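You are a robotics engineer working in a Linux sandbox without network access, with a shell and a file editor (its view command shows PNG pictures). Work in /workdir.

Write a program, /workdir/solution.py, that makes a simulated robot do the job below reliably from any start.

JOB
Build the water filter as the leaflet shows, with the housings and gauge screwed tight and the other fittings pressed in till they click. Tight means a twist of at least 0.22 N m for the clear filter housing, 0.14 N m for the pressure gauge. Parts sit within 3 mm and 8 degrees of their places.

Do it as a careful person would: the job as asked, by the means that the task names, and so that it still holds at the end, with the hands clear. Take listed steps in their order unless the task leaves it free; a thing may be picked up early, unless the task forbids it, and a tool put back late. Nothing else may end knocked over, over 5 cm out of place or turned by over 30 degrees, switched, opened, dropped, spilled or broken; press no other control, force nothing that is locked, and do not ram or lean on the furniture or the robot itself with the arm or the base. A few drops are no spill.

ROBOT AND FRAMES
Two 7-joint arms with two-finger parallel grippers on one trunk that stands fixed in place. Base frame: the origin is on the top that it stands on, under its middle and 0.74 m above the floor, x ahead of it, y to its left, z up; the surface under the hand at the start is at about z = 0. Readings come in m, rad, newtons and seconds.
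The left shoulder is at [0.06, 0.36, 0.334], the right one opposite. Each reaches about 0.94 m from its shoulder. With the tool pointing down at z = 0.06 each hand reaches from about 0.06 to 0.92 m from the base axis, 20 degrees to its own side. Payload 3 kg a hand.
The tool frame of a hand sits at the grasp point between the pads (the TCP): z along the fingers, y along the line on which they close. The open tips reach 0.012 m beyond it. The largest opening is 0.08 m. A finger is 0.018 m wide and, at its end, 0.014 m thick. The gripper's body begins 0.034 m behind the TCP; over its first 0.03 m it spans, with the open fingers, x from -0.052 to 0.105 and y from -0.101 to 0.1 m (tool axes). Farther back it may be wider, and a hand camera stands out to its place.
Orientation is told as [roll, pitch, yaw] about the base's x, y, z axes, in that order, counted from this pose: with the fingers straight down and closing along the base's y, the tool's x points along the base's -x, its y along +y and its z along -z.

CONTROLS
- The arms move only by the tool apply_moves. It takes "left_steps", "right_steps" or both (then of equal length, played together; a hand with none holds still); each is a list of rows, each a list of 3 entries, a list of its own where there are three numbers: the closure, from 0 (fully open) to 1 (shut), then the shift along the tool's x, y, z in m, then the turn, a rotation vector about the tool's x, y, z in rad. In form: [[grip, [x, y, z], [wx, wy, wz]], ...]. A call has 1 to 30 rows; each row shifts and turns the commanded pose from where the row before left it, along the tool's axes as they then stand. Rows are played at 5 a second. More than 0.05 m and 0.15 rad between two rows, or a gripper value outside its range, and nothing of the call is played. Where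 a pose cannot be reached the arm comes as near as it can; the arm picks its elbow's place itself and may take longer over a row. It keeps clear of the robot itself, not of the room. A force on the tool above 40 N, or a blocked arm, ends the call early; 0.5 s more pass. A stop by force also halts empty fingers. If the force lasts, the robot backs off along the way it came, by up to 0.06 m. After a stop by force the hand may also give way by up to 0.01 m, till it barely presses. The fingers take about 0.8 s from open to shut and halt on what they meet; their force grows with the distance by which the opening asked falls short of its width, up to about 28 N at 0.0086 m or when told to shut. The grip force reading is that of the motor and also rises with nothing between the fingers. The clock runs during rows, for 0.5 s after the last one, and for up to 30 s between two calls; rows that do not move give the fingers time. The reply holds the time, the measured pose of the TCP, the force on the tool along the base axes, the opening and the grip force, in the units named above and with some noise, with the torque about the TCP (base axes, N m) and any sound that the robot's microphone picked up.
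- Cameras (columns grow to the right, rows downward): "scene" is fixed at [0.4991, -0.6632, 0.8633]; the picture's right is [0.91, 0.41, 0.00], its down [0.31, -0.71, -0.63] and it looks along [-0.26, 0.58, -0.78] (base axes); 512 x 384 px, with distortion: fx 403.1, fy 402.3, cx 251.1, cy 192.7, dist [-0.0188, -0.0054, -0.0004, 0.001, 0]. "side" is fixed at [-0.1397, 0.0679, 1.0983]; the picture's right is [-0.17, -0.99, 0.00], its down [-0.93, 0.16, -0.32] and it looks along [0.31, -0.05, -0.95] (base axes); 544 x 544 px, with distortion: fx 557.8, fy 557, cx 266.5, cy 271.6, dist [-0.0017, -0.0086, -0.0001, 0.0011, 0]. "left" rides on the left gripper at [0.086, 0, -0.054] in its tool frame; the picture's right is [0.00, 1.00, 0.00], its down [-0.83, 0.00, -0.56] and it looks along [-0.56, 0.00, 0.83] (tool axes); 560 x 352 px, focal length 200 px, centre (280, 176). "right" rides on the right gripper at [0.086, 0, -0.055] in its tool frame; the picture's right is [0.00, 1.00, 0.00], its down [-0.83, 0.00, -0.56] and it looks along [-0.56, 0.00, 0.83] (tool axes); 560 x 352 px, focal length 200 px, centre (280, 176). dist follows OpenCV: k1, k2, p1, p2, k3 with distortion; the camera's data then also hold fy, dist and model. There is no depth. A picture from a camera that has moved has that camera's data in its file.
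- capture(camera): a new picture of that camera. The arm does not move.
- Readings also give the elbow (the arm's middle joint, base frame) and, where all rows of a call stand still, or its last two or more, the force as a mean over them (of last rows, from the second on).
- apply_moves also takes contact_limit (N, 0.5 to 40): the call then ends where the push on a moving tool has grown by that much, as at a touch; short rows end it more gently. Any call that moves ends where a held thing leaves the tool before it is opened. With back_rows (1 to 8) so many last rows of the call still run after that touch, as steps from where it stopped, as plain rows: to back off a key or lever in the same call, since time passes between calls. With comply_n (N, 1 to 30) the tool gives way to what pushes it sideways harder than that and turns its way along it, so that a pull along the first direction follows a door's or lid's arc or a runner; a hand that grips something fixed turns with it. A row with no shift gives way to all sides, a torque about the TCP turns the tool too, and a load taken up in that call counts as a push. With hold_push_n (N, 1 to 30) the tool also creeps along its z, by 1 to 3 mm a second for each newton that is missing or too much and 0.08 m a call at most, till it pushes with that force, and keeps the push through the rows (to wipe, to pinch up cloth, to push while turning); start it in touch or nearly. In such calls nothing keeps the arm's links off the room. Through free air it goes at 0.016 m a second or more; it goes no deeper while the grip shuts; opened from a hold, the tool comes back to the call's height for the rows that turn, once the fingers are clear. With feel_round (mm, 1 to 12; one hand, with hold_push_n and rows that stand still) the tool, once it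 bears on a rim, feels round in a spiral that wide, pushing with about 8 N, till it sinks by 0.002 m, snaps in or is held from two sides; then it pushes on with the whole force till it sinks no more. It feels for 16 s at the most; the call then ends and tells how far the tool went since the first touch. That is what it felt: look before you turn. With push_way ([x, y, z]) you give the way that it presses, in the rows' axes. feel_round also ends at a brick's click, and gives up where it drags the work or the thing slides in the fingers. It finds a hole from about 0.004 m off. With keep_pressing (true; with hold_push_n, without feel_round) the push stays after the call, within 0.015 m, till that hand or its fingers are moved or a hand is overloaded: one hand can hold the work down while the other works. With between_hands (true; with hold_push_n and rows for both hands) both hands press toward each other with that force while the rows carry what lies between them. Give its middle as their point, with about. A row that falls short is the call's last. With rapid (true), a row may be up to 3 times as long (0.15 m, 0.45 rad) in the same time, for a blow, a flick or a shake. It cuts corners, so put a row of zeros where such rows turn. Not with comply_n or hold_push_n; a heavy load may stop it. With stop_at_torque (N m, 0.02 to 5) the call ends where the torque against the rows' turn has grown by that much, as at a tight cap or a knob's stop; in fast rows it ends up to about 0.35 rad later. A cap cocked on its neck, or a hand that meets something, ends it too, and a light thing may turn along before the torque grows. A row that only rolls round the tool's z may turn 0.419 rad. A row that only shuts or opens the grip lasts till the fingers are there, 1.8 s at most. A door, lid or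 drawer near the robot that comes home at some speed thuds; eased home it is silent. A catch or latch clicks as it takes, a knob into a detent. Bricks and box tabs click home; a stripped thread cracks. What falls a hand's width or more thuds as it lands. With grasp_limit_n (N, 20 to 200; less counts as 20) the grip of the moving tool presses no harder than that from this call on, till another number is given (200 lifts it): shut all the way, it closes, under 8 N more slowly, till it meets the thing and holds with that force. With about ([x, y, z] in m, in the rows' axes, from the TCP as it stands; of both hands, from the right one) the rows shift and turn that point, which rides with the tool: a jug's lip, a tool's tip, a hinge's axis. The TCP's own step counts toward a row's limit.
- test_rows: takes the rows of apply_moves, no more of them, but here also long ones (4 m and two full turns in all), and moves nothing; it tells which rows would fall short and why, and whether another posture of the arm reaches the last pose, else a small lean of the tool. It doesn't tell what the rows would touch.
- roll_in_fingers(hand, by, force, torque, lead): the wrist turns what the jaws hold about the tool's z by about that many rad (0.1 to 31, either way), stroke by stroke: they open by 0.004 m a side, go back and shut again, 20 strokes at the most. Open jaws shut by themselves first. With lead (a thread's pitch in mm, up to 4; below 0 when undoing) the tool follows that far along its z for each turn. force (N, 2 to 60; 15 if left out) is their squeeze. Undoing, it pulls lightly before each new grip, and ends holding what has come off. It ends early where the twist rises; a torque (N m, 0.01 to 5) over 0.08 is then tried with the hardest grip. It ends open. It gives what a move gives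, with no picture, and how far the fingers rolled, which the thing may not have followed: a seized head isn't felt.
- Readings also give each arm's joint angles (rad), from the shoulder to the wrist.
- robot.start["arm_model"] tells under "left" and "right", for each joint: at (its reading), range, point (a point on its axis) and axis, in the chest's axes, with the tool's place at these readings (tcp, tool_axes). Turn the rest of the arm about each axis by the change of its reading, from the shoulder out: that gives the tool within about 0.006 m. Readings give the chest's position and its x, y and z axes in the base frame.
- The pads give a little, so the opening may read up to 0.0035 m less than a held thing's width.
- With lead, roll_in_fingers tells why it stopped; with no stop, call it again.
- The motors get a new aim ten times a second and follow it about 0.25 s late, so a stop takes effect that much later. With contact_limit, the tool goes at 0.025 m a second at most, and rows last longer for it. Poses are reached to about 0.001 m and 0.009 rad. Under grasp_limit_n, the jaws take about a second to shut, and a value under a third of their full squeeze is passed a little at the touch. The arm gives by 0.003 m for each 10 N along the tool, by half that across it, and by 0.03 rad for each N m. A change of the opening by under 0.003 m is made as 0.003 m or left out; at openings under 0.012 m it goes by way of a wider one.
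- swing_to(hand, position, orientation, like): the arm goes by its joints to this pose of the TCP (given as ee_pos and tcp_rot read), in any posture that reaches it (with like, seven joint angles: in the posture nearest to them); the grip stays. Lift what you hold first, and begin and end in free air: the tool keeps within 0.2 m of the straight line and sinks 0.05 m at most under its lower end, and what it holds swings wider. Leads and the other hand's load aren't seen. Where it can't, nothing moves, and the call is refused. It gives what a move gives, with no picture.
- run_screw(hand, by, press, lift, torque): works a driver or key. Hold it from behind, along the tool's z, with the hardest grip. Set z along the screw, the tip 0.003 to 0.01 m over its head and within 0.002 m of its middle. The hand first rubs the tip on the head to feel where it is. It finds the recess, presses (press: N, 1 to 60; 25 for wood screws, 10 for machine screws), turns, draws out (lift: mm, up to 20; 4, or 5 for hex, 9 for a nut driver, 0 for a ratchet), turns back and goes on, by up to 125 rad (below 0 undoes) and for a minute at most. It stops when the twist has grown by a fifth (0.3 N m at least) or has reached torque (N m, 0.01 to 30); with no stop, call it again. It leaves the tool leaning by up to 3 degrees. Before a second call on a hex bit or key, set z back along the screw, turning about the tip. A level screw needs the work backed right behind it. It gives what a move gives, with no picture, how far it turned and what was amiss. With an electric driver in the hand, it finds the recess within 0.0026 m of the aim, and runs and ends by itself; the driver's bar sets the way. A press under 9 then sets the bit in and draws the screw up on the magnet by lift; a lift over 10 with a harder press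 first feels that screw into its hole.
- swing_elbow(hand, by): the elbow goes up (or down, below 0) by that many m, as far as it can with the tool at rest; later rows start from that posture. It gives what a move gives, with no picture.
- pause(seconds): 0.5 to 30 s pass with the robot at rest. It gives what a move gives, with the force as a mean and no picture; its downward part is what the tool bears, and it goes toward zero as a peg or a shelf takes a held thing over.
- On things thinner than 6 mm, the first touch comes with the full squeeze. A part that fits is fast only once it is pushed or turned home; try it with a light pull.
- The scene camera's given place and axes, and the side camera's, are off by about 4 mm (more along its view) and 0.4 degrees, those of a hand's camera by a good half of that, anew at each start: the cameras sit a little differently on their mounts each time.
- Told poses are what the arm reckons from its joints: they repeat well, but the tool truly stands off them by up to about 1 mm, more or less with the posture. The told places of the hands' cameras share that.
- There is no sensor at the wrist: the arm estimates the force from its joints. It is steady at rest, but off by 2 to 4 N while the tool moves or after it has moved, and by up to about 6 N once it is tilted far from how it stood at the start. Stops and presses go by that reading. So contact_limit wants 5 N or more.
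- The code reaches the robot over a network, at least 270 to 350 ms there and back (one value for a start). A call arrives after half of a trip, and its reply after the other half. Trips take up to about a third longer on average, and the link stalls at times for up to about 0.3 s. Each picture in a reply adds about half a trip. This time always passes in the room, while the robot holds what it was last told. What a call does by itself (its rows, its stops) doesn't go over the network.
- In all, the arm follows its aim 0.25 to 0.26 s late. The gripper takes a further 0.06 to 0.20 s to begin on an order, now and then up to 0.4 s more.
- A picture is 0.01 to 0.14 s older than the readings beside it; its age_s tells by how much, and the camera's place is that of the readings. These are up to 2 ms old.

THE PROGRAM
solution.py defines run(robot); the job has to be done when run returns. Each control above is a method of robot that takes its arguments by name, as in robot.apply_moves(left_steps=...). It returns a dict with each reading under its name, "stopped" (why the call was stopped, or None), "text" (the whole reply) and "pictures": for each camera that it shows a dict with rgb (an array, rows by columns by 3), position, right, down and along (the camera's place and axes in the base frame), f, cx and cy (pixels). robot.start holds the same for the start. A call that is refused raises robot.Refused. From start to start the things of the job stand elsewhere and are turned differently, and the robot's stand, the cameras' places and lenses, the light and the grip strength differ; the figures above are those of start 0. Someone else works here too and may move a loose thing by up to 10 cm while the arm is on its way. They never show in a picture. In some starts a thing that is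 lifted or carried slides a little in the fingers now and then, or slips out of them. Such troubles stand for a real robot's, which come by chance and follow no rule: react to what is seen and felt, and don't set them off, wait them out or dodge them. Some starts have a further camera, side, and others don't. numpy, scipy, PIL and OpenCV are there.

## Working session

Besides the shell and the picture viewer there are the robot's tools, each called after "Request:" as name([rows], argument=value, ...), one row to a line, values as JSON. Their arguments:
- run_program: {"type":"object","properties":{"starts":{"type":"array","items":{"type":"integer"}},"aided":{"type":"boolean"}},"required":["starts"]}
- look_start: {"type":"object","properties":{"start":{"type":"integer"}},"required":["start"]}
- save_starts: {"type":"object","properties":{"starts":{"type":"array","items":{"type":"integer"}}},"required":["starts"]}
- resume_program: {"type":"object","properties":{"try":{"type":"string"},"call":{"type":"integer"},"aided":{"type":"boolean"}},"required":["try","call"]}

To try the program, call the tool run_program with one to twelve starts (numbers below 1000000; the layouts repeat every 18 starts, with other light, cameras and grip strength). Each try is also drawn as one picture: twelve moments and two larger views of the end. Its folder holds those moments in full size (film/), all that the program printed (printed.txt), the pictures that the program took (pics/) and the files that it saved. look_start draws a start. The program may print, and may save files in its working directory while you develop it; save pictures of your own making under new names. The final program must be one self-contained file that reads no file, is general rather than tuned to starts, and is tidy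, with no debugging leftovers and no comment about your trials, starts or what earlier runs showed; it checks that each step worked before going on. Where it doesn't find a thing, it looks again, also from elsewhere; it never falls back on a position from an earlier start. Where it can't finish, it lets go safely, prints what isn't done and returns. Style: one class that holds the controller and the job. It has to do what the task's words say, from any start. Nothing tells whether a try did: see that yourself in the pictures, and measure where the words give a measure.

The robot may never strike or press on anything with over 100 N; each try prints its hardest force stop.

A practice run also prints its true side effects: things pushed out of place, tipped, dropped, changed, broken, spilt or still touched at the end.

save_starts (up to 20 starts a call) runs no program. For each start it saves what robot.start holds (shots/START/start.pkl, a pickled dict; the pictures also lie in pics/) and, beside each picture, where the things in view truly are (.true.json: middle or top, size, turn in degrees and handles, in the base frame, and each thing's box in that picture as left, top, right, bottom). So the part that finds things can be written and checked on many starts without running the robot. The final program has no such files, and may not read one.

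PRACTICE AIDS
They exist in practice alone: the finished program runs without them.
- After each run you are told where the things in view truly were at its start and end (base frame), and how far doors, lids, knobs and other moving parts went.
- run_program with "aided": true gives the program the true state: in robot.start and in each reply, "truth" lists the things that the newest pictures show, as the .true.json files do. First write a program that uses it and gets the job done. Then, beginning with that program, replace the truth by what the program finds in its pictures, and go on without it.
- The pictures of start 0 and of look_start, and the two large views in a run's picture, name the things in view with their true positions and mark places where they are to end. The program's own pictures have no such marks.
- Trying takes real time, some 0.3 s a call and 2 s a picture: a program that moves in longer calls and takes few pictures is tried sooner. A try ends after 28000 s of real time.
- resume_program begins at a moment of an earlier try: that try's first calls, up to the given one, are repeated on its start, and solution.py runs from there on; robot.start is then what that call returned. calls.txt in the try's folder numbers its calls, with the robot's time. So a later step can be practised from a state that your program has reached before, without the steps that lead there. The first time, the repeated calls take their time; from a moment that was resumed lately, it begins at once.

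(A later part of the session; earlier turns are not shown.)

Request:
run_program(starts=[197,200,201,202,203,204,205,206,207], aided=true)

```text
start 197: the program ran to its end; ended at 1084 s after 485 calls; force stops 0; side effects: none; picture: runs/028_start197/film.png
truly, at the start (base frame, m): filter base middle [0.328, 0.042, 0.029], turned -28.0 degrees; orange sealing ring middle [0.262, 0.462, 0.017], turned -86.0 degrees; cream sediment filter middle [0.444, -0.202, 0.054], turned 109.0 degrees; orange sealing ring middle [0.268, 0.379, 0.017], turned -86.0 degrees; black carbon filter middle [0.361, -0.247, 0.054], turned 25.0 degrees; orange sealing ring middle [0.274, 0.295, 0.017], turned -86.0 degrees; green mineral filter middle [0.274, -0.323, 0.054], turned -108.0 degrees; clear filter housing middle [0.428, 0.495, 0.064], turned -70.0 degrees; clear filter housing middle [0.544, 0.409, 0.028], turned -85.0 degrees; clear filter housing middle [0.403, 0.181, 0.028], turned 176.0 degrees; white inlet elbow middle [0.346, 0.517, 0.013], turned -81.0 degrees; pressure gauge middle [0.27, -0.197, 0.025], turned 91.0 degrees; red flush stopper middle [0.349, 0.392, 0.021], turned -72.0 degrees; blue flow knob middle [0.273, -0.129, 0.019], turned -35.0 degrees; steel filter spout middle [0.46, -0.315, 0.089], turned -91.0 degrees; water filter leaflet middle [0.617, 0.132, 0.133], turned -90.0 degrees
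truly, at the end (base frame, m): filter base middle [0.327, 0.041, 0.029], turned -27.0 degrees; orange sealing ring middle [0.338, 0.063, 0.036], turned 141.0 degrees; cream sediment filter middle [0.262, 0.102, 0.083], turned 139.0 degrees; orange sealing ring middle [0.415, 0.023, 0.036], turned -23.0 degrees; black carbon filter middle [0.339, 0.062, 0.083], turned 10.0 degrees; orange sealing ring middle [0.263, 0.102, 0.036], turned -117.0 degrees; green mineral filter middle [0.414, 0.022, 0.083], turned -167.0 degrees; clear filter housing middle [0.262, 0.102, 0.094], turned -137.0 degrees; clear filter housing middle [0.415, 0.023, 0.094], turned 59.0 degrees; clear filter housing middle [0.338, 0.062, 0.094], turned -164.0 degrees; white inlet elbow middle [0.192, 0.061, 0.055], turned -26.0 degrees; pressure gauge middle [0.254, 0.029, 0.053], turned -14.0 degrees; red flush stopper middle [0.307, 0.002, 0.048], turned -147.0 degrees; blue flow knob middle [0.36, -0.026, 0.051], turned -95.0 degrees; steel filter spout middle [0.438, -0.065, 0.115], turned -26.0 degrees

start 200: the program ran to its end; ended at 1147 s after 512 calls; force stops 0; side effects: none; picture: runs/028_start200/film.png
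truly, at the start (base frame, m): filter base middle [0.338, 0.046, 0.029], turned 11.0 degrees; orange sealing ring middle [0.265, 0.405, 0.017], turned -92.0 degrees; cream sediment filter middle [0.43, -0.192, 0.054], turned -107.0 degrees; orange sealing ring middle [0.263, 0.321, 0.017], turned -92.0 degrees; black carbon filter middle [0.374, -0.394, 0.054], turned -171.0 degrees; orange sealing ring middle [0.26, 0.237, 0.017], turned -92.0 degrees; green mineral filter middle [0.338, -0.331, 0.054], turned 43.0 degrees; clear filter housing middle [0.445, 0.515, 0.028], turned 179.0 degrees; clear filter housing middle [0.361, 0.51, 0.028], turned 91.0 degrees; clear filter housing middle [0.464, 0.225, 0.064], turned -13.0 degrees; white inlet elbow middle [0.374, 0.38, 0.016], turned 38.0 degrees; pressure gauge middle [0.248, -0.292, 0.025], turned -15.0 degrees; red flush stopper middle [0.338, 0.233, 0.021], turned -172.0 degrees; blue flow knob middle [0.271, -0.165, 0.019], turned -92.0 degrees; steel filter spout middle [0.457, -0.361, 0.089], turned -90.0 degrees; water filter leaflet middle [0.634, 0.06, 0.133], turned -93.0 degrees
truly, at the end (base frame, m): filter base middle [0.337, 0.046, 0.029], turned 12.0 degrees; orange sealing ring middle [0.415, 0.086, 0.036], turned -53.0 degrees; cream sediment filter middle [0.248, 0.052, 0.083], turned -62.0 degrees; orange sealing ring middle [0.331, 0.069, 0.036], turned -33.0 degrees; black carbon filter middle [0.332, 0.07, 0.083], turned -5.0 degrees; orange sealing ring middle [0.247, 0.052, 0.036], turned -56.0 degrees; green mineral filter middle [0.416, 0.087, 0.083], turned 14.0 degrees; clear filter housing middle [0.332, 0.069, 0.094], turned 173.0 degrees; clear filter housing middle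 [0.416, 0.087, 0.094], turned 89.0 degrees; clear filter housing middle [0.248, 0.052, 0.094], turned -19.0 degrees; white inlet elbow middle [0.219, -0.024, 0.055], turned 12.0 degrees; pressure gauge middle [0.287, -0.009, 0.053], turned -66.0 degrees; red flush stopper middle [0.346, 0.003, 0.048], turned 128.0 degrees; blue flow knob middle [0.404, 0.015, 0.051], turned -124.0 degrees; steel filter spout middle [0.49, 0.033, 0.115], turned 13.0 degrees

start 201: the program ran to its end; ended at 1095 s after 505 calls; force stops 1, the hardest at 40 N; side effects: none; picture: runs/028_start201/film.png
truly, at the start (base frame, m): filter base middle [0.286, 0.071, 0.029], turned -81.0 degrees; orange sealing ring middle [0.28, 0.459, 0.017], turned -90.0 degrees; cream sediment filter middle [0.452, -0.175, 0.054], turned 69.0 degrees; orange sealing ring middle [0.28, 0.375, 0.017], turned -90.0 degrees; black carbon filter middle [0.362, -0.286, 0.054], turned 142.0 degrees; orange sealing ring middle [0.28, 0.291, 0.017], turned -90.0 degrees; green mineral filter middle [0.331, -0.357, 0.054], turned -20.0 degrees; clear filter housing middle [0.547, 0.512, 0.028], turned 116.0 degrees; clear filter housing middle [0.445, 0.375, 0.064], turned -90.0 degrees; clear filter housing middle [0.388, 0.099, 0.028], turned -165.0 degrees; white inlet elbow middle [0.362, 0.488, 0.016], turned -49.0 degrees; pressure gauge middle [0.255, -0.213, 0.025], turned 63.0 degrees; red flush stopper middle [0.385, 0.357, 0.021], turned -100.0 degrees; blue flow knob middle [0.256, -0.133, 0.019], turned 123.0 degrees; steel filter spout middle [0.457, -0.311, 0.089], turned -90.0 degrees; water filter leaflet middle [0.636, 0.064, 0.133], turned -88.0 degrees
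truly, at the end (base frame, m): filter base middle [0.287, 0.074, 0.029], turned -81.0 degrees; orange sealing ring middle [0.296, 0.163, 0.036], turned -134.0 degrees; cream sediment filter middle [0.297, 0.163, 0.083], turned 114.0 degrees; orange sealing ring middle [0.325, -0.008, 0.036], turned -20.0 degrees; black carbon filter middle [0.311, 0.077, 0.083], turned 174.0 degrees; orange sealing ring middle [0.311, 0.077, 0.036], turned -88.0 degrees; green mineral filter middle [0.325, -0.008, 0.083], turned -94.0 degrees; clear filter housing middle [0.311, 0.078, 0.094], turned -57.0 degrees; clear filter housing middle [0.297, 0.163, 0.094], turned -143.0 degrees; clear filter housing middle [0.325, -0.007, 0.094], turned -158.0 degrees; white inlet elbow middle [0.223, 0.194, 0.055], turned -81.0 degrees; pressure gauge middle [0.234, 0.126, 0.053], turned -146.0 degrees; red flush stopper middle [0.244, 0.066, 0.048], turned 110.0 degrees; blue flow knob middle [0.254, 0.007, 0.051], turned 33.0 degrees; steel filter spout middle [0.268, -0.079, 0.115], turned -81.0 degrees

start 202: the program ran to its end; ended at 1185 s after 528 calls; force stops 0; side effects: none; picture: runs/028_start202/film.png
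truly, at the start (base frame, m): filter base middle [0.274, 0.03, 0.029], turned -2.0 degrees; orange sealing ring middle [0.23, 0.409, 0.017], turned -90.0 degrees; cream sediment filter middle [0.265, -0.383, 0.054], turned 116.0 degrees; orange sealing ring middle [0.23, 0.325, 0.017], turned -90.0 degrees; black carbon filter middle [0.302, -0.297, 0.054], turned -60.0 degrees; orange sealing ring middle [0.23, 0.241, 0.017], turned -90.0 degrees; green mineral filter middle [0.411, -0.242, 0.054], turned -167.0 degrees; clear filter housing middle [0.45, 0.508, 0.028], turned 147.0 degrees; clear filter housing middle [0.395, 0.325, 0.064], turned -90.0 degrees; clear filter housing middle [0.429, 0.23, 0.064], turned -95.0 degrees; white inlet elbow middle [0.333, 0.45, 0.016], turned -87.0 degrees; pressure gauge middle [0.21, -0.271, 0.025], turned -32.0 degrees; red flush stopper middle [0.327, 0.327, 0.021], turned 138.0 degrees; blue flow knob middle [0.183, -0.17, 0.016], turned -162.0 degrees; steel filter spout middle [0.407, -0.361, 0.089], turned -90.0 degrees; water filter leaflet middle [0.582, 0.004, 0.133], turned -92.0 degrees
truly, at the end (base frame, m): filter base middle [0.273, 0.031, 0.029], turned -1.0 degrees; orange sealing ring middle [0.359, 0.054, 0.036], turned -163.0 degrees; cream sediment filter middle [0.187, 0.056, 0.083], turned 42.0 degrees; orange sealing ring middle [0.273, 0.055, 0.036], turned -48.0 degrees; black carbon filter middle [0.273, 0.054, 0.083], turned -104.0 degrees; orange sealing ring middle [0.188, 0.056, 0.036], turned 64.0 degrees; green mineral filter middle [0.359, 0.053, 0.083], turned 164.0 degrees; clear filter housing middle [0.359, 0.053, 0.094], turned 59.0 degrees; clear filter housing middle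 [0.273, 0.055, 0.094], turned -167.0 degrees; clear filter housing middle [0.187, 0.056, 0.094], turned -88.0 degrees; white inlet elbow middle [0.142, -0.011, 0.055], turned -1.0 degrees; pressure gauge middle [0.212, -0.012, 0.053], turned 23.0 degrees; red flush stopper middle [0.272, -0.013, 0.048], turned 64.0 degrees; blue flow knob middle [0.332, -0.014, 0.051], turned 122.0 degrees; steel filter spout middle [0.419, -0.016, 0.115], turned -1.0 degrees

start 203: the program ran to its end; ended at 1223 s after 576 calls; force stops 2, the hardest at 40 N; side effects: none; picture: runs/028_start203/film.png
truly, at the start (base frame, m): filter base middle [0.285, -0.001, 0.029], turned 14.0 degrees; orange sealing ring middle [0.288, 0.405, 0.017], turned -90.0 degrees; cream sediment filter middle [0.326, -0.467, 0.02], turned 95.0 degrees; orange sealing ring middle [0.288, 0.321, 0.017], turned -90.0 degrees; black carbon filter middle [0.414, -0.204, 0.054], turned 128.0 degrees; orange sealing ring middle [0.288, 0.237, 0.017], turned -90.0 degrees; green mineral filter middle [0.403, -0.291, 0.054], turned -92.0 degrees; clear filter housing middle [0.464, 0.366, 0.064], turned 22.0 degrees; clear filter housing middle [0.567, 0.281, 0.028], turned -1.0 degrees; clear filter housing middle [0.527, 0.114, 0.028], turned -163.0 degrees; white inlet elbow middle [0.354, 0.219, 0.016], turned 58.0 degrees; pressure gauge middle [0.23, -0.22, 0.017], turned -19.0 degrees; red flush stopper middle [0.394, 0.334, 0.021], turned 173.0 degrees; blue flow knob middle [0.279, -0.148, 0.016], turned -98.0 degrees; steel filter spout middle [0.452, -0.364, 0.089], turned -92.0 degrees; water filter leaflet middle [0.644, -0.011, 0.133], turned -90.0 degrees
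truly, at the end (base frame, m): filter base middle [0.283, 0.001, 0.029], turned 14.0 degrees; orange sealing ring middle [0.36, 0.045, 0.036], turned 152.0 degrees; cream sediment filter middle [0.194, 0.003, 0.083], turned -165.0 degrees; orange sealing ring middle [0.277, 0.023, 0.036], turned -19.0 degrees; black carbon filter middle [0.277, 0.024, 0.083], turned 114.0 degrees; orange sealing ring middle [0.193, 0.003, 0.036], turned -148.0 degrees; green mineral filter middle [0.361, 0.045, 0.083], turned -122.0 degrees; clear filter housing middle [0.194, 0.003, 0.094], turned -48.0 degrees; clear filter housing middle [0.277, 0.024, 0.094], turned -74.0 degrees; clear filter housing middle [0.36, 0.045, 0.094], turned -51.0 degrees; white inlet elbow middle [0.168, -0.074, 0.055], turned 15.0 degrees; pressure gauge middle [0.236, -0.057, 0.053], turned 146.0 degrees; red flush stopper middle [0.294, -0.042, 0.048], turned 108.0 degrees; blue flow knob middle [0.352, -0.027, 0.051], turned -73.0 degrees; steel filter spout middle [0.436, -0.006, 0.115], turned 14.0 degrees

start 204: the program ran to its end; ended at 1106 s after 478 calls; force stops 0; side effects: none; picture: runs/028_start204/film.png
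truly, at the start (base frame, m): filter base middle [0.244, 0.075, 0.029], turned -6.0 degrees; orange sealing ring middle [0.23, 0.459, 0.017], turned -90.0 degrees; cream sediment filter middle [0.502, -0.174, 0.02], turned 87.0 degrees; orange sealing ring middle [0.23, 0.375, 0.017], turned -90.0 degrees; black carbon filter middle [0.277, -0.339, 0.054], turned -150.0 degrees; orange sealing ring middle [0.23, 0.291, 0.017], turned -90.0 degrees; green mineral filter middle [0.352, -0.24, 0.054], turned -63.0 degrees; clear filter housing middle [0.513, 0.519, 0.028], turned 110.0 degrees; clear filter housing middle [0.316, 0.275, 0.064], turned -150.0 degrees; clear filter housing middle [0.416, 0.152, 0.028], turned -136.0 degrees; white inlet elbow middle [0.376, 0.458, 0.016], turned 84.0 degrees; pressure gauge middle [0.21, -0.207, 0.025], turned -8.0 degrees; red flush stopper middle [0.313, 0.376, 0.021], turned -70.0 degrees; blue flow knob middle [0.182, -0.078, 0.011], turned -85.0 degrees; steel filter spout middle [0.407, -0.311, 0.089], turned -90.0 degrees; water filter leaflet middle [0.587, 0.106, 0.133], turned -91.0 degrees
truly, at the end (base frame, m): filter base middle [0.243, 0.074, 0.029], turned -6.0 degrees; orange sealing ring middle [0.16, 0.108, 0.036], turned -135.0 degrees; cream sediment filter middle [0.161, 0.108, 0.083], turned -3.0 degrees; orange sealing ring middle [0.245, 0.097, 0.036], turned 179.0 degrees; black carbon filter middle [0.246, 0.097, 0.083], turned 150.0 degrees; orange sealing ring middle [0.332, 0.088, 0.036], turned 169.0 degrees; green mineral filter middle [0.331, 0.088, 0.083], turned 67.0 degrees; clear filter housing middle [0.246, 0.098, 0.094], turned -122.0 degrees; clear filter housing middle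 [0.161, 0.107, 0.094], turned -40.0 degrees; clear filter housing middle [0.332, 0.088, 0.094], turned 49.0 degrees; white inlet elbow middle [0.11, 0.044, 0.055], turned -6.0 degrees; pressure gauge middle [0.179, 0.037, 0.053], turned -173.0 degrees; red flush stopper middle [0.238, 0.03, 0.048], turned -175.0 degrees; blue flow knob middle [0.298, 0.023, 0.051], turned -100.0 degrees; steel filter spout middle [0.385, 0.014, 0.115], turned -6.0 degrees

start 205: the program ran to its end; ended at 1169 s after 533 calls; force stops 0; side effects: none; picture: runs/028_start205/film.png
truly, at the start (base frame, m): filter base middle [0.361, -0.081, 0.029], turned -91.0 degrees; orange sealing ring middle [0.265, 0.31, 0.017], turned -91.0 degrees; cream sediment filter middle [0.295, -0.476, 0.054], turned -127.0 degrees; orange sealing ring middle [0.264, 0.226, 0.017], turned -91.0 degrees; black carbon filter middle [0.344, -0.405, 0.054], turned -179.0 degrees; orange sealing ring middle [0.263, 0.142, 0.017], turned -91.0 degrees; green mineral filter middle [0.431, -0.34, 0.054], turned -3.0 degrees; clear filter housing middle [0.43, 0.309, 0.064], turned -91.0 degrees; clear filter housing middle [0.452, 0.209, 0.064], turned 147.0 degrees; clear filter housing middle [0.359, 0.339, 0.064], turned 2.0 degrees; white inlet elbow middle [0.357, 0.122, 0.016], turned -6.0 degrees; pressure gauge middle [0.252, -0.392, 0.027], turned -94.0 degrees; red flush stopper middle [0.355, 0.155, 0.021], turned 177.0 degrees; blue flow knob middle [0.258, -0.314, 0.019], turned -94.0 degrees; steel filter spout middle [0.419, -0.48, 0.089], turned -94.0 degrees; water filter leaflet middle [0.624, -0.073, 0.133], turned -89.0 degrees
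truly, at the end (base frame, m): filter base middle [0.36, -0.081, 0.029], turned -91.0 degrees; orange sealing ring middle [0.383, -0.168, 0.036], turned 104.0 degrees; cream sediment filter middle [0.386, 0.004, 0.083], turned -51.0 degrees; orange sealing ring middle [0.383, -0.082, 0.036], turned -3.0 degrees; black carbon filter middle [0.384, -0.081, 0.083], turned -103.0 degrees; orange sealing ring middle [0.386, 0.004, 0.036], turned -41.0 degrees; green mineral filter middle [0.383, -0.167, 0.083], turned 27.0 degrees; clear filter housing middle [0.384, -0.082, 0.094], turned -174.0 degrees; clear filter housing middle [0.386, 0.004, 0.094], turned 109.0 degrees; clear filter housing middle [0.382, -0.168, 0.094], turned -51.0 degrees; white inlet elbow middle [0.318, 0.049, 0.055], turned -90.0 degrees; pressure gauge middle [0.317, -0.021, 0.053], turned 71.0 degrees; red flush stopper middle [0.316, -0.081, 0.048], turned -64.0 degrees; blue flow knob middle [0.315, -0.141, 0.051], turned 71.0 degrees; steel filter spout middle [0.314, -0.228, 0.115], turned -90.0 degrees

start 206: the program ran to its end; ended at 1071 s after 484 calls; force stops 0; side effects: none; picture: runs/028_start206/film.png
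truly, at the start (base frame, m): filter base middle [0.335, 0.011, 0.029], turned 166.0 degrees; orange sealing ring middle [0.277, 0.399, 0.017], turned -87.0 degrees; cream sediment filter middle [0.468, -0.193, 0.054], turned 83.0 degrees; orange sealing ring middle [0.281, 0.315, 0.017], turned -87.0 degrees; black carbon filter middle [0.388, -0.227, 0.054], turned 63.0 degrees; orange sealing ring middle [0.285, 0.232, 0.017], turned -87.0 degrees; green mineral filter middle [0.335, -0.371, 0.054], turned 4.0 degrees; clear filter housing middle [0.45, 0.515, 0.028], turned 176.0 degrees; clear filter housing middle [0.482, 0.317, 0.064], turned 156.0 degrees; clear filter housing middle [0.493, 0.132, 0.028], turned -170.0 degrees; white inlet elbow middle [0.391, 0.187, 0.012], turned -146.0 degrees; pressure gauge middle [0.268, -0.259, 0.027], turned -104.0 degrees; red flush stopper middle [0.38, 0.249, 0.021], turned 91.0 degrees; blue flow knob middle [0.247, -0.191, 0.019], turned -60.0 degrees; steel filter spout middle [0.418, -0.374, 0.089], turned -104.0 degrees; water filter leaflet middle [0.634, -0.039, 0.133], turned -89.0 degrees
truly, at the end (base frame, m): filter base middle [0.334, 0.012, 0.029], turned 165.0 degrees; orange sealing ring middle [0.328, -0.011, 0.036], turned 122.0 degrees; cream sediment filter middle [0.411, -0.032, 0.083], turned 113.0 degrees; orange sealing ring middle [0.245, 0.01, 0.036], turned -59.0 degrees; black carbon filter middle [0.328, -0.011, 0.083], turned 53.0 degrees; orange sealing ring middle [0.412, -0.033, 0.036], turned -14.0 degrees; green mineral filter middle [0.245, 0.011, 0.083], turned -11.0 degrees; clear filter housing middle [0.328, -0.011, 0.094], turned -4.0 degrees; clear filter housing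 middle [0.411, -0.033, 0.094], turned 103.0 degrees; clear filter housing middle [0.244, 0.011, 0.094], turned 140.0 degrees; white inlet elbow middle [0.47, 0.022, 0.055], turned 166.0 degrees; pressure gauge middle [0.403, 0.039, 0.053], turned -43.0 degrees; red flush stopper middle [0.345, 0.055, 0.048], turned -148.0 degrees; blue flow knob middle [0.287, 0.07, 0.051], turned -16.0 degrees; steel filter spout middle [0.202, 0.091, 0.115], turned 166.0 degrees

start 207: the program ran to its end; ended at 1111 s after 479 calls; force stops 0; side effects: none; picture: runs/028_start207/film.png
truly, at the start (base frame, m): filter base middle [0.249, -0.002, 0.029], turned -180.0 degrees; orange sealing ring middle [0.226, 0.367, 0.017], turned -95.0 degrees; cream sediment filter middle [0.475, -0.221, 0.047], turned 53.0 degrees; orange sealing ring middle [0.218, 0.284, 0.017], turned -95.0 degrees; black carbon filter middle [0.313, -0.24, 0.054], turned -169.0 degrees; orange sealing ring middle [0.211, 0.2, 0.017], turned -95.0 degrees; green mineral filter middle [0.311, -0.297, 0.054], turned 83.0 degrees; clear filter housing middle [0.379, 0.343, 0.064], turned 82.0 degrees; clear filter housing middle [0.309, 0.158, 0.064], turned -7.0 degrees; clear filter housing middle [0.41, 0.172, 0.064], turned 32.0 degrees; white inlet elbow middle [0.324, 0.368, 0.016], turned -96.0 degrees; pressure gauge middle [0.213, -0.329, 0.025], turned 33.0 degrees; red flush stopper middle [0.294, 0.225, 0.024], turned -95.0 degrees; blue flow knob middle [0.18, -0.255, 0.015], turned 127.0 degrees; steel filter spout middle [0.407, -0.411, 0.089], turned -90.0 degrees; water filter leaflet middle [0.584, -0.059, 0.133], turned -91.0 degrees
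truly, at the end (base frame, m): filter base middle [0.248, -0.002, 0.029], turned -180.0 degrees; orange sealing ring middle [0.161, -0.027, 0.036], turned -37.0 degrees; cream sediment filter middle [0.334, -0.026, 0.083], turned 163.0 degrees; orange sealing ring middle [0.333, -0.026, 0.036], turned 40.0 degrees; black carbon filter middle [0.248, -0.026, 0.083], turned 0.0 degrees; orange sealing ring middle [0.247, -0.026, 0.036], turned 90.0 degrees; green mineral filter middle [0.162, -0.026, 0.083], turned -83.0 degrees; clear filter housing middle [0.162, -0.026, 0.094], turned -2.0 degrees; clear filter housing middle [0.334, -0.026, 0.094], turned -34.0 degrees; clear filter housing middle [0.248, -0.026, 0.094], turned -20.0 degrees; white inlet elbow middle [0.377, 0.042, 0.055], turned -179.0 degrees; pressure gauge middle [0.307, 0.042, 0.053], turned 104.0 degrees; red flush stopper middle [0.247, 0.042, 0.048], turned -5.0 degrees; blue flow knob middle [0.187, 0.042, 0.051], turned -146.0 degrees; steel filter spout middle [0.1, 0.041, 0.115], turned -178.0 degrees
```

```bash
cd /workdir; cp tools/solution_027.txt solution.py; tools/b.sh "028*"; cat runs/027_start197/pics/385_left.json; cat tools/snap.py; cat src/30_vision.py; ls tools
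```

```text
028_start197: RI|47 RI|67 poke RI|98 CR|116 BL|135 GR|151 t0.55 HO|192 >st@192 t0.48 HO|251 >st@251 !hous_is_not_wher_@292 t0.64 HO|334 >st@334 EL|368 t0.96 GA|431 ST|448 KN|465 SP|483 END 14 1083.9s cpu57 real1999
028_start200: !ring_need_anot_st@40 poke RI|58 RI|84 poke RI|111 CR|129 BL|148 GR|164 t0.54 HO|205 t0.64 HO|257 DROP@268 !hous_slip_out_of_@268 >st@276 t0.30 t0.74 HO|340 >st@340 ref@351 ref@373 EL|385 t0.85 GA|449 !stop_need_anot_st@461 +@465 ST|474 KN|492 SP|510 END 14 1146.7s cpu48 real2147
028_start201: DROP@37 !ring_slip_out_of_@37 !ring_need_anot_st@57 +@59 poke RI|77 +@92 poke RI|110 poke RI|139 CR|157 BL|177 GR|193 t0.25 t0.62 HO|232 t0.43 HO|278 DROP@288 !hous_slip_out_of_@288 t0.51 HO|346 >st@346 ref@358 EL|386 t0.80 GA|450 ST|468 KN|485 SP|503 END 14 1094.6s cpu50 real1919
028_start202: ref@39 RI|48 RI|67 RI|96 CR|113 BL|129 GR|145 t0.49 HO|186 DROP@196 !hous_slip_out_of_@196 t0.65 HO|244 DROP@255 +@255 t0.49 HO|302 >st@302 !elbo_need_anot_st@316 >st@316 EL|339 DROP@349 !arm_did_not_get_t@349 !gaug_slip_out_of_@350 >st@391 t0.90 GA|473 ST|491 KN|508 SP|526 END 14 1184.9s cpu66 real2050
028_start203: poke RI|56 poke poke poke RI|105 poke RI|136 CR|157 BL|176 GR|192 t0.37 t0.64 HO|231 >st@231 !hous_is_not_wher_@252 t0.23 t0.22 t0.54 HO|316 +@316 poke +@332 >st@343 t0.39 HO|399 >st@399 EL|432 t0.64 GA|507 !stop_need_anot_st@521 +@526 ST|537 KN|554 SP|574 END 14 1222.8s cpu59 real2142
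028_start204: RI|52 poke RI|81 RI|102 CR|123 BL|139 GR|155 t0.30 t0.58 HO|197 !hous_is_not_wher_@220 t0.78 HO|276 t0.62 HO|317 >st@317 ref@329 ref@347 EL|356 t0.76 GA|422 ST|441 KN|458 SP|476 END 14 1105.5s cpu57 real2033
028_start205: poke poke poke poke RI|93 poke poke RI|135 poke RI|167 CR|185 BL|201 GR|217 t0.45 HO|259 t0.33 t0.49 HO|306 t0.53 HO|346 >st@346 >st@362 EL|396 t0.81 GA|475 ST|494 KN|511 SP|531 END 14 1168.5s cpu56 real2070
028_start206: RI|46 RI|70 RI|88 CR|108 !blac_need_anot_st@122 BL|129 GR|144 t0.53 HO|185 !hous_is_not_wher_@189 DROP@205 !hous_slip_out_of_@205 t0.60 HO|253 >st@253 t0.53 HO|311 >st@311 EL|344 t0.74 GA|422 ST|440 KN|458 SP|482 END 14 1071.2s cpu42 real2023
028_start207: RI|46 poke RI|75 !ring_need_anot_st@91 RI|100 CR|122 !blac_need_anot_st@133 BL|140 GR|156 t0.33 t0.59 HO|208 t0.52 HO|249 t0.48 HO|289 >st@289 >st@307 ref@319 EL|344 t0.86 GA|419 ST|439 KN|458 SP|477 END 14 1110.7s cpu57 real2047
{"position": [0.2149, 0.1045, 0.3694], "right": [0.8867, -0.4623, 0.0026], "down": [-0.4612, -0.8842, 0.0742], "along": [-0.0321, -0.0669, -0.9973], "f": 200.2, "cx": 280.0, "cy": 176.0, "age_s": 0.048}"""snap.py RUN call : replays and pickles the builder's state to /tmp/snap_RUN_call.pkl ; load with get(RUN,call) (current src)"""
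import sys,os,pickle
from replay import *
def get(run,call):
    f=f'/tmp/snap_{run}_{call}.pkl'
    if not os.path.exists(f):
        G=replay(run,call); b=G['_D'].b; print('replayed to',G['_D'].calls,list(G.get('L',{}))[-6:])
        d={k:v for k,v in vars(b).items() if k!='robot' and not callable(v)}; d['state']={**d['state'],'pictures':{}}
        for t in d['things']+d['missing']+[a.part for a in d['arms'] if a.part]: t.screens=[]
        pickle.dump(d,open(f,'wb'))
    import lib; G=vars(lib)
    if 'FilterBuilder' not in G: exec(compile(open('/workdir/src/60_builder.py').read(),'/workdir/src/60_builder.py','exec'),G)
    b=G['FilterBuilder'].__new__(G['FilterBuilder']); b.found_last=None; vars(b).update(pickle.load(open(f,'rb')))
    for t in b.things+b.missing+[a.part for a in b.arms if a.part]: t.shape=G['SHAPES'][t.kind]
    return b


# --------------------------------------------------------- pictures, edges

def camera_pose(view):
    """Where a picture was taken from: the told pose with the camera's found mounting error."""
    return view.told @ view.mount.error


def project(view, points):
    seen = local(camera_pose(view), points)
    return seen[..., :2] / np.maximum(seen[..., 2:], 1e-3) * view.focal + view.centre


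def lens_of(view):
    return np.array([[view.focal, 0, view.centre[0]], [0, view.focal, view.centre[1]], [0, 0, 1]])


def sample(image, pixels):
    pixels = np.asarray(pixels, np.float32)
    grid = pixels.reshape(len(pixels), -1, 2)
    values = cv2.remap(image, grid, None, cv2.INTER_LINEAR, borderMode=cv2.BORDER_CONSTANT)
    return values.reshape(pixels.shape[:-1] + image.shape[2:])


def in_sight(view, points, screens=()):
    """Which points lie in the picture, not behind the fingers or the given things."""
    shown = sample(view.free, project(view, points)) > 0.99
    eye = camera_pose(view)[:3, 3]
    for shape, pose in ((thing.shape, thing.pose) for thing in screens):
        rays, to_middle = points[shown] - eye, carry(pose, shape.middle) - eye
        along = np.clip(rays @ to_middle / np.sum(rays ** 2, 1), 0, 1)
        if len(rays) and np.linalg.norm(rays * along[:, None] - to_middle, axis=1).min() < shape.reach:
            shown[shown] = cast(shape, local(pose, eye), rays @ pose[:3, :3], 0.5 * MM).min(1) > 0.985
    return shown


def trace(view, shape, pose, screens=()):
    """The shown outline of a shape: its points, their pixels, and the outline's normals in the picture."""
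    points, tangents, shown = outline(shape, local(pose, camera_pose(view)[:3, 3]))
    points, tangents = carry(pose, points[shown]), tangents[shown] @ pose[:3, :3].T
    if len(points):
        shown = in_sight(view, points, screens)
        points, tangents = points[shown], tangents[shown]
    pixels = project(view, points)
    run = project(view, points + 1e-4 * tangents) - pixels
    return points, pixels, run[:, ::-1] * (1, -1) / (np.linalg.norm(run, axis=1, keepdims=True) + 1e-12)


def find_edges(view, pixels, normals, spread):
    """Offsets in pixels to the likeliest edge along each normal, and how clear that edge is (0 to 1)."""
    steps = np.arange(-math.ceil(5 * spread) - 3, math.ceil(5 * spread) + 4) * 0.5
    line = pixels[:, None] + steps[None, :, None] * normals[:, None]
    slope_x, slope_y = sample(view.slope_x, line), sample(view.slope_y, line)
    nx, ny = normals[:, None, :1], normals[:, None, 1:]
    across = np.linalg.norm(slope_x * nx + slope_y * ny, axis=2)
    along = np.linalg.norm(slope_y * nx - slope_x * ny, axis=2)
    before, here, after = across[:, :-2], across[:, 1:-1], across[:, 2:]
    faint = sample(view.faint, pixels)[:, None]
    clear = here ** 2 / (here ** 2 + faint ** 2 + 4 * along[:, 1:-1] ** 2) * ((here >= before) & (here > after))
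    best = np.argmax(clear * here ** 0.3 * np.exp(-0.5 * (steps[1:-1] / spread) ** 2), axis=1)
    pick = np.arange(len(pixels)), best
    shift = 0.25 * (before[pick] - after[pick]) / np.minimum(before[pick] - 2 * here[pick] + after[pick], -1e-9)
    return steps[1:-1][best] + np.clip(shift, -0.25, 0.25), clear[pick]


def pixel_rates(view, points, normals):
    """How far outline points move along their normals, in pixels, for each metre that they are shifted."""
    camera = camera_pose(view)
    seen = local(camera, points)
    depth = seen[:, 2:]
    rates = np.hstack([normals, -np.sum(normals * seen[:, :2], 1, keepdims=True) / depth]) * view.focal / depth
    return rates @ camera[:3, :3].T


def make_view(picture, mount, tool, opening):
    """A hand camera's picture with its slopes and the mask of what the gripper leaves free."""
    axes = Rotation.from_matrix(np.column_stack([picture[k] for k in ("right", "down", "along")])).as_matrix()
    rgb = np.asarray(picture["rgb"], np.float32)
    smooth = cv2.GaussianBlur(rgb, (0, 0), 0.7)
    view = Record(told=frame(picture["position"], axes), mount=mount, tool=tool, opening=opening, rgb=smooth,
                  focal=picture["f"], centre=np.array([picture["cx"], picture["cy"]]) - 0.5,
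                  slope_x=cv2.Scharr(smooth, -1, 1, 0) / 32, slope_y=cv2.Scharr(smooth, -1, 0, 1) / 32)
    grain = np.percentile(np.linalg.norm(view.slope_x, axis=2), 30)
    view.faint = (2.0 * grain + 0.3 + 0.012 * cv2.GaussianBlur(rgb.mean(2), (0, 0), 3)).astype(np.float32)
    free = np.ones(rgb.shape[:2], np.uint8)
    for box in finger_blocks(opening) + PALM:
        pixels = project(view, carry(tool @ box.pose, CORNERS * box.half))
        cv2.fillConvexPoly(free, cv2.convexHull(np.clip(pixels, -4000, 4000).astype(np.int32)), 0)
    free = cv2.erode(free, np.ones((2 * mount.doubt + 1,) * 2, np.uint8))
    free[:3] = free[-3:] = free[:, :3] = free[:, -3:] = 0
    view.free = free.astype(np.float32)
    return view
_a.py
b.sh
bad.sh
basic.py
build.sh
callset.py
crop.py
data.py
dropview.py
ed.py
exp.py
exp_drop.py
exp_drop2.py
exp_drop3.py
fits.py
held.py
heldset.py
l.sh
lib.py
m_all.py
m_base.py
m_cal.py
m_pad.py
m_parts.py
m_spout.py
measure.py
mixview.py
mont.py
par.sh
pics.py
replay.py
rings.py
s.sh
scores.py
seatmap.py
show.py
snap.py
solution_027.txt
t.py
t_cal.py
t_drop.py
t_find.py
t_held.py
t_held.sh
t_ik.py
t_mix.py
t_nudge.py
t_pairs.py
t_pairs.sh
t_plan.py
t_probe.py
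t_search.py
t_snap.py
t_track.py
top.py
trackset.py
truths.py
ts.sh
why.py
```

```bash
cd /workdir; cat src/32_colour.py; cat src/44_ways.py; grep -n "def rate_poses" -A32 src/34_search.py; grep -n "def right_way_round" -A22 src/34_search.py
```

```text
# ---------------------------------------------------------------- colours

# Mean and spread of warmth (red over blue), greenness and lightness, all as logarithms.
TONES = {
    "wood": ((0.53, 0.06, 0.0), (0.10, 0.035, 0.30)),
    "white": ((0.0, 0.0, 0.55), (0.06, 0.03, 0.38)),
    "cream": ((0.23, 0.07, 0.25), (0.07, 0.03, 0.50)),
    "clear": ((-0.33, 0.02, 0.45), (0.09, 0.03, 0.30)),
    "grey": ((-0.23, -0.01, -0.2), (0.06, 0.03, 0.22)),
    "black": ((-0.17, -0.03, -0.9), (0.14, 0.04, 0.45)),
    "azure": ((-0.55, 0.0, -0.15), (0.10, 0.03, 0.28)),
    "blue": ((-1.1, 0.02, -0.15), (0.22, 0.07, 0.45)),
    "red": ((1.0, -0.47, -0.3), (0.28, 0.13, 0.50)),
    "orange": ((0.97, -0.04, -0.15), (0.17, 0.05, 0.35)),
    "green": ((-0.23, 0.46, -0.1), (0.12, 0.10, 0.50)),
}
PALE = ("white", "cream", "clear", "steel")
TONE_LOW, TONE_STEP, TONE_BINS = np.float32([-1.4, -0.6, -1.3]), np.float32([0.025, 0.0125, 0.1]), (110, 92, 23)


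def tone_table():
    """For each colour, how likely a pixel of each tone belongs to it; the last entries are UNSEEN and GLARE."""
    grid = np.indices(TONE_BINS).reshape(3, -1).T * TONE_STEP + TONE_LOW
    odds = {name: (1 + np.sum(((grid - mean) / spread) ** 2, 1) / 12) ** -7.5 / np.prod(spread) ** 0.5
            for name, (mean, spread) in TONES.items()}
    total = sum(odds.values()) + 0.05
    odds["blue"] = odds["blue"] * np.clip(-0.5 - 1.4 * grid[:, 0], 0, 1)
    odds["black"] = odds["black"] + 0.7 * odds["grey"]
    odds["steel"] = odds["white"] + odds["black"] + odds["clear"] + 0.5 * odds["cream"]
    odds["brass"] = total * np.clip(12 * grid[:, 1] - 1.6, 0, 1) * (grid[:, 0] > 0.55)
    return {name: np.float32([*share / total, 0, 0.85 * (name in PALE)]) for name, share in odds.items()}


TONE_TABLE = tone_table()
UNSEEN = int(np.prod(TONE_BINS))
GLARE = UNSEEN + 1


def colour_cast(warmth, greenness, weight):
    """The shift of warmth and greenness that best explains the pixels as table, boards and white things."""
    span, step = (np.arange(-40, 41), np.arange(-20, 21)), TONE_STEP[:2]
    counts = np.histogram2d(warmth.ravel() / step[0], greenness.ravel() / step[1], weights=weight.ravel(),
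                            bins=(np.arange(-56.5, 57), np.arange(-28.5, 29)))[0]
    grid = np.stack(np.meshgrid(*span, indexing="ij"), -1) * step
    likely = sum(np.exp(-0.5 * np.sum(((grid - TONES[name][0][:2]) / TONES[name][1][:2]) ** 2, -1)) * share
                 for name, share in (("white", 1), ("wood", 0.6), ("azure", 0.6), ("grey", 0.3)))
    fit = cv2.matchTemplate(np.float32(counts), np.float32(np.log1p(likely / 0.05)), cv2.TM_CCORR)
    return (np.unravel_index(fit.argmax(), fit.shape) - np.array([16, 8])) * step


def tone_map(view):
    """Each pixel's entry in the tone table. Lightness is told against the table top round about."""
    def blurred(image):
        small = cv2.resize(np.float32(image), None, fx=1 / 16, fy=1 / 16, interpolation=cv2.INTER_AREA)
        return cv2.GaussianBlur(small, (0, 0), 4) + 0.01 * small.mean() + 1e-9

    def near(name):
        (warm, green, _), (spread, _, _) = TONES[name]
        return (np.abs(warmth - warm) < 1.4 * spread) & (np.abs(greenness - green) < 0.06)

    red, green, blue = cv2.split(np.log(view.rgb + 2))
    light = (red + green + blue) / 3 - math.log(140)
    warmth, greenness = red - blue + 0.09 * light, green - (red + blue) / 2
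    clipped = view.rgb > 0.95 * cv2.blur(view.rgb, (5, 5)).max((0, 1)).clip(210)
    weight = (~clipped.any(2) * (2 - view.free))[::4, ::4]
    cast_warmth, cast_greenness = colour_cast(warmth[::4, ::4], greenness[::4, ::4], weight)
    lost_red = clipped[..., 0] * 2 * np.maximum(greenness - float(cast_greenness) - 0.06, 0)
    warmth, greenness = warmth - float(cast_warmth) + lost_red, greenness - float(cast_greenness) - lost_red / 2
    known = {name: near(name) * view.free * share for name, share in (("wood", 1), ("azure", 1), ("white", 0.05))}
    usual = blurred(sum(mask * (light - TONES[name][0][2]) for name, mask in known.items()))
    light -= cv2.resize(usual / blurred(sum(known.values())), light.shape[::-1])
    bins = [np.int32((value - low) / step + 0.5)
            for value, low, step in zip((warmth, greenness, light), TONE_LOW, TONE_STEP)]
    tones = np.ravel_multi_index(bins, TONE_BINS, mode="clip")
    tones[clipped[..., 1] & (np.abs(warmth) < 0.2)] = GLARE
    return np.where(view.free > 0, tones, UNSEEN).astype(np.int32)


def tones_at(view, points):
    pixels = np.int32(project(view, points).clip(0, np.array(view.tones.shape[::-1]) - 1) + 0.5)
    return view.tones[pixels[..., 1], pixels[..., 0]]


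def plan_stroke(scene, kind, pose):
    """The stance from which an upright round part is best turned clockwise, with the `sweep` of one stroke."""
    own, poses, best = relief([make_thing(kind, pose)], 2), alike_poses(kind, pose), Record(cost=np.inf)
    for grip in (Record(**{**vars(grip), "gaps": (5,)}) for grip in grips_of(kind) if grip.cost == 0):
        tools = poses @ grip.pose
        room, openings = hand_costs(scene.maps, own, tools, grip)
        for arm in scene.arms * bool(room.min() + 3 < best.cost):
            worst, first = reach_costs(arm.chain, tools, 0.05, scene.things, arm.idle_twin, scene.thorough)
            worst, postures = worst + room + failure_costs(arm, tools), first
            for count in range(1, 23):
                postures = follow(arm.chain, postures, np.roll(tools, count, 0))
                here = np.roll(room, count) + arm_costs(arm.chain, postures, scene.things, arm.idle_twin)
                worst = np.maximum(worst, here)
                postures[worst > best.cost] = np.nan
                k = worst.argmin()
                if worst[k] + 70 / count < best.cost:
                    best = Record(arm=arm, grip=grip, tool=tools[k], posture=first[k], opening=openings[k],
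                                  sweep=count * 15 * DEG, cost=worst[k] + 70 / count)
    return best


def plan_poke(scene, place, outward):
    """The easiest stance at which the shut fingertips come down on a place; a leaning edge points outward."""
    tools = []
    for spin, lean in itertools.product(range(0, 360, 20), np.radians(range(-45, 46, 15))):
        if not lean or abs(spin % 180 - 90) < 45:
            axes = turn((azimuth_of(outward) + spin * DEG) * Z) @ turn(lean * Y) @ DOWN
            tools.append(frame(place - axes @ (-0.009 * np.sign(lean), 0, 0.012), axes))
    costs = hand_costs(scene.maps, scene.maps, np.array(tools), SHUT)[0]
    stances = [Record(tool=tool, cost=cost, opening=0) for tool, cost in zip(tools, costs) if cost < np.inf]
    return min(reached(scene, stances, 0.05), default=None,
               key=lambda stance: stance.cost + 2 * length(stance.arm.aim[:3, 3] - place))


def pushes(scene, part, way, distance, dice, count=3000):
    """Stances from which the shut fingertips can push a part one way, with their `shift` and its `result`."""
    middle, hull = middle_of(part), carry(part.pose, probes(part.kind).hull)
    rooms = [room_round(scene.things, hull + 0.004 * Z + far * way).min() for far in np.linspace(0, distance, 9)]
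    distance *= (np.argmin(np.append(rooms, -1) > min(rooms[0], 0.002) - 0.0005) - 1) / 8
    low, high, maps = hull[:, 2].min(), hull[:, 2].max(), relief(scene.things + [part])
    tools = frames(middle + dice.normal(0, 0.002, (count, 3)), any_axes(count, dice))
    tips = tools[:, :3, :3] @ FINGER_POINTS.T
    tools[:, 2, 3] = low + min(0.6 * (high - low), 0.018) + dice.uniform(-0.003, 0.003, count) - tips[:, 2].min(1)
    fronts = np.where(tips[:, 2] + tools[:, 2, 3:] < high, way @ tips, 0).max(1)
    gaps, moves = dice.uniform(0.003, 0.012, count), distance * dice.uniform(0.4, 1.6, count).clip(0, 1)
    tools[:, :3, 3] += np.outer(((hull - middle) @ way).min() - fronts - gaps, way)
    shifts = np.outer(gaps + moves, way)
    costs = hand_costs(maps, maps, tools, SHUT)[0] + hand_costs(scene.maps, scene.maps, frames(shifts) @ tools, SHUT)[0]
    costs += 200 * (distance - moves) + 3 * np.abs(np.prod(way @ tools[:, :3, :2], 1))
    return [Record(tool=tools[k], cost=costs[k], opening=0, shift=shifts[k], result=shifted(part.pose, moves[k] * way))
            for k in np.argsort(costs)[:150] if costs[k] < np.inf and moves[k] > 0.01]


def plan_push(scene, part, dice):
    """The push that best leaves a part where it is easy to take."""
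    best, heading = Record(cost=np.inf), azimuth_of(part.pose[:3, 2])
    for angle, distance in itertools.product(range(0, 360, 30), (0.036, 0.072)):
        stances = pushes(scene, part, level(heading + angle * DEG), distance, dice)
        push = min(reached(scene, stances, 0.05), key=lambda push: push.cost, default=None)
        if push:
            push.cost = 0.2 * push.cost + 20 * distance + hardship(scene, make_thing(part.kind, push.result))
            best = min(best, push, key=lambda push: push.cost)
    return best


def lookout(eye, heading, dip):
    """The tool pose at which the hand's camera looks from a point along a heading, dipped by so many degrees."""
    axes = turn(heading * DEG * Z) @ turn((dip - 56) * DEG * Y) @ DOWN
    return frame(eye - axes @ CAMERA_PLACE, axes)


def lookouts(scene, place, dips, distance):
    """Stances of the best placed arm from which its camera sees a place, from about a distance or farther off."""
    eyes = [((distance + extra) * (math.sin(dip * DEG) * Z - math.cos(dip * DEG) * level(heading * DEG)
                                   + aside * level((heading + 90) * DEG)) + (*place[:2], 0.03), heading, dip, extra)
            for heading, dip, aside, extra in itertools.product(range(0, 360, 30), dips, (-0.36, 0, 0.36), (0, 0.06))]
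    tools, choices = np.array([lookout(*eye[:3]) for eye in eyes]), []
    room = crowding(scene.maps, tools, np.vstack([HAND_POINTS, finger_points(0.08)]), [(10, np.inf)], lambda _: 0.02)
    room += [40 * extra + 5 * np.any(room_round(scene.things, np.linspace(place, eye, 30)[4:]) < 0.008)
             for eye, _, _, extra in eyes]
    for arm in scene.arms:
        costs, postures = reach_costs(arm.chain, tools, 0, scene.things, arm.idle_twin)
        costs += room + failure_costs(arm, tools)
        choices.append([Record(arm=arm, tool=tools[k], posture=postures[k], cost=costs[k], opening=0.08, eye=eyes[k][0])
                        for k in np.flatnonzero(np.isfinite(costs))])
    return max(choices, key=lambda stances: sum(math.exp(-stance.cost) for stance in stances))


# ------------------------------------------------------------------- ways

PARKED = np.array([-0.25, -0.6, 0, 2.35, 0, 1.25, 0])
# What it costs that a way is tight at one of its ends; in between it may not be.
TIGHT = 40
WAY_MARGINS = ((0, np.inf), (3, TIGHT), (6, 6), (10, 3))


def ladder(chain, tool, posture, points, things, idle):
    """Rungs from a pose straight up, as far as the arm gets, each with the cost of leaving or arriving there."""
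    rungs, lowest = [], carry(tool, points)[:, 2].min()
    least_room = min(-0.015, arm_room(chain, posture, things, idle)[0])
    for height in 0.03 * np.arange(12):
        if height:
            posture = follow(chain, posture, shifted(tool, height * Z), 4)[0]
            if np.isnan(posture[0]) or arm_room(chain, posture, things, idle)[0] < least_room:
                break
        cost = 10 * height + 60 * max(0, 0.135 - lowest - height)
        rungs.append(Record(tool=shifted(tool, height * Z), posture=posture, cost=cost))
    return rungs


def joint_line(start, end, step):
    return np.linspace(start, end, 2 + int(length(end - start) / step))


def plan_way(scene, chain, start, goal, points, idle, dice):
    """The way between two stances for a hand made of the points: up, by the joints to above the goal, and down."""
    def swing_cost(start, end, leaving=False):
        postures = joint_line(start, end, 0.04)
        tools = joint_frames(chain, postures)[:, 7]
        room = arm_room(chain, postures, scene.things, idle)
        if room.min() < min(-0.02, room[0] - 0.002 if leaving else 0):
            return np.inf
        costs = crowding(scene.maps, tools, points, WAY_MARGINS, lambda cells: 1.5 * CELL * cells)
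        costs[:3] = costs[:3].clip(0, 2 * TIGHT if leaving else np.inf)
        costs[3:-3][costs[3:-3] > TIGHT] = np.inf
        return costs.max() + 2 * math.exp(-room.min() / 0.02) + length(end - start)

    ups, downs = (ladder(chain, end.tool, end.posture, points, scene.things, idle) for end in (start, goal))
    best = Record(cost=np.inf)
    for up, down in sorted(itertools.product(ups, downs), key=lambda pair: pair[0].cost + pair[1].cost):
        if up.cost + down.cost + length(up.posture - down.posture) + 0.5 < best.cost:
            way = Record(rungs=[up, down], cost=up.cost + down.cost + swing_cost(up.posture, down.posture, True))
            best = min(best, way, key=lambda way: way.cost)
    middle = (start.posture + goal.posture) / 2
    vias = [np.array([heading, lean, 0, 1.9 - 0.75 * lean, 0, 1.25, middle[6]])
            for heading, lean in itertools.product((-0.8, -0.25, 0.25, 0.8), (-0.6, -0.1))]
    vias += list(dice.normal(middle, 0.45, (80, 7)).clip(chain.low, chain.high - 0.1))
    for count, posture in enumerate(vias if best.cost > 9 + length(start.posture - goal.posture) else ()):
        if (count < 8 or best.cost > TIGHT) and swing_cost(posture, posture) < TIGHT:
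            via = Record(posture=posture, tool=joint_frames(chain, posture)[0, 7])
            out = [up.cost + swing_cost(up.posture, posture, True) for up in ups]
            back = [down.cost + swing_cost(down.posture, posture) for down in downs]
            way = Record(rungs=[ups[np.argmin(out)], via, downs[np.argmin(back)]], cost=min(out) + min(back) + 1)
            best = min(best, way, key=lambda way: way.cost)
    return best
49:def rate_poses(kind, poses, views):
50-    """How well the colours and edges of the views agree with the thing at each pose; about 1 at best."""
51-    shape, probe = SHAPES[kind], probes(kind)
52-    total, weight = np.zeros(len(poses)), np.full(len(poses), 1e-6)
53-    tangents = np.float32(np.vstack([probe.rim_ways] + [shape.axis[probe.side_rod]] * 2).T)
54-    for view in views:
55-        height, width = view.tones.shape
56-        seen = inverse(camera_pose(view))[:3] @ poses
57-        eyes = np.float32(-np.einsum("nij,ni->nj", seen[:, :, :3], seen[:, :, 3]))
58-        turns, shifts = np.split(np.float32(lens_of(view) @ seen), [3], axis=2)
59-
60-        def places(points):
61-            x, y, z = (turns @ np.float32(points) + shifts).transpose(1, 0, 2)
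62-            x, y = x / np.maximum(z, 1e-3), y / np.maximum(z, 1e-3)
63-            return x, y, np.int32(y.clip(0, height - 1) + 0.5) * width + np.int32(x.clip(0, width - 1) + 0.5)
64-
65-        tones = view.tones.ravel()[places(probe.points.T)[2]]
66-        facing = np.maximum(eyes @ probe.normals.T - np.sum(probe.points * probe.normals, 1), 0) * probe.weights
67-        match = np.empty(tones.shape, np.float32)
68-        for colour in set(probe.colours):
69-            match[:, probe.colours == colour] = TONE_TABLE[colour][tones[:, probe.colours == colour]]
70-        shown = facing * (tones != UNSEEN) / (facing.sum(1, keepdims=True) + 1e-9)
71-
72-        across = np.cross(shape.axis, eyes[:, None] - shape.start)
73-        across = (across * (shape.radius / (np.linalg.norm(across, axis=2) + 1e-9))[..., None])[:, probe.side_rod]
74-        edges = np.concatenate([np.broadcast_to(probe.rims, (len(poses),) + probe.rims.shape),
75-                                probe.spine + across, probe.spine - across], 1)
76-        x, y, index = places(edges.transpose(0, 2, 1))
77-        dx, dy, dz = (turns @ tangents).transpose(1, 0, 2)
78-        dx, dy = dx - x * dz, dy - y * dz
79-        run = np.hypot(dx, dy) + 1e-9
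80-        grain = view.grain.reshape(-1, 2)[index]
81-        along = (grain[..., 0] * (dx * dx - dy * dy) + grain[..., 1] * 2 * dx * dy) / run ** 2
388:def right_way_round(thing, views):
389-    """A thing's pose; that of the knob is turned over if its dark bore shows at the other end."""
390-    votes = 0
391-    for view, (height, way) in itertools.product(views * (thing.kind == "knob"), ((0, -1), (19, 1))):
392-        face = carry(thing.pose, np.vstack([circle(1.5, height, 8), circle(8.5, height, 8)]))
393-        facing = way * unit(camera_pose(view)[:3, 3] - face[0]) @ thing.pose[:3, 2]
394-        if facing > 0.25 and in_sight(view, face, thing.screens).all():
395-            light = sample(view.rgb, project(view, face)).mean(1)
396-            votes += way * facing * (min(light[:8].min() / np.median(light[8:]), 1) - 0.8)
397-    return thing.pose @ turned(np.eye(4), turn(math.pi * X), thing.shape.middle) if votes < 0 else thing.pose
398-
399-
400-def search(kind, views, low, high, others, dice, hints=(), tries=6):
401-    """Looks for a thing within an area, first at the hinted poses. Gives the best match, or None."""
402-    found = [settle(kind, np.array(hints), views, others, dice)] if len(hints) else []
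403-    for spots, votes in itertools.islice(patches(kind, views, low, high, others), tries):
404-        if any(thing.score > 0.9 for thing in found):
405-            break
406-        found.append(settle(kind, scatter(kind, spots, votes, 600, others, dice), views, others, dice))
407-    best = max(found, key=lambda thing: thing.score, default=None)
408-    if best:
409-        again = scatter(kind, middle_of(best)[None], np.ones(1), 900 if best.score < 1 else 200, others, dice)
410-        flips = [best.pose @ turned(np.eye(4), turn(math.pi * axis), best.shape.middle + slide * MM * Z)
```

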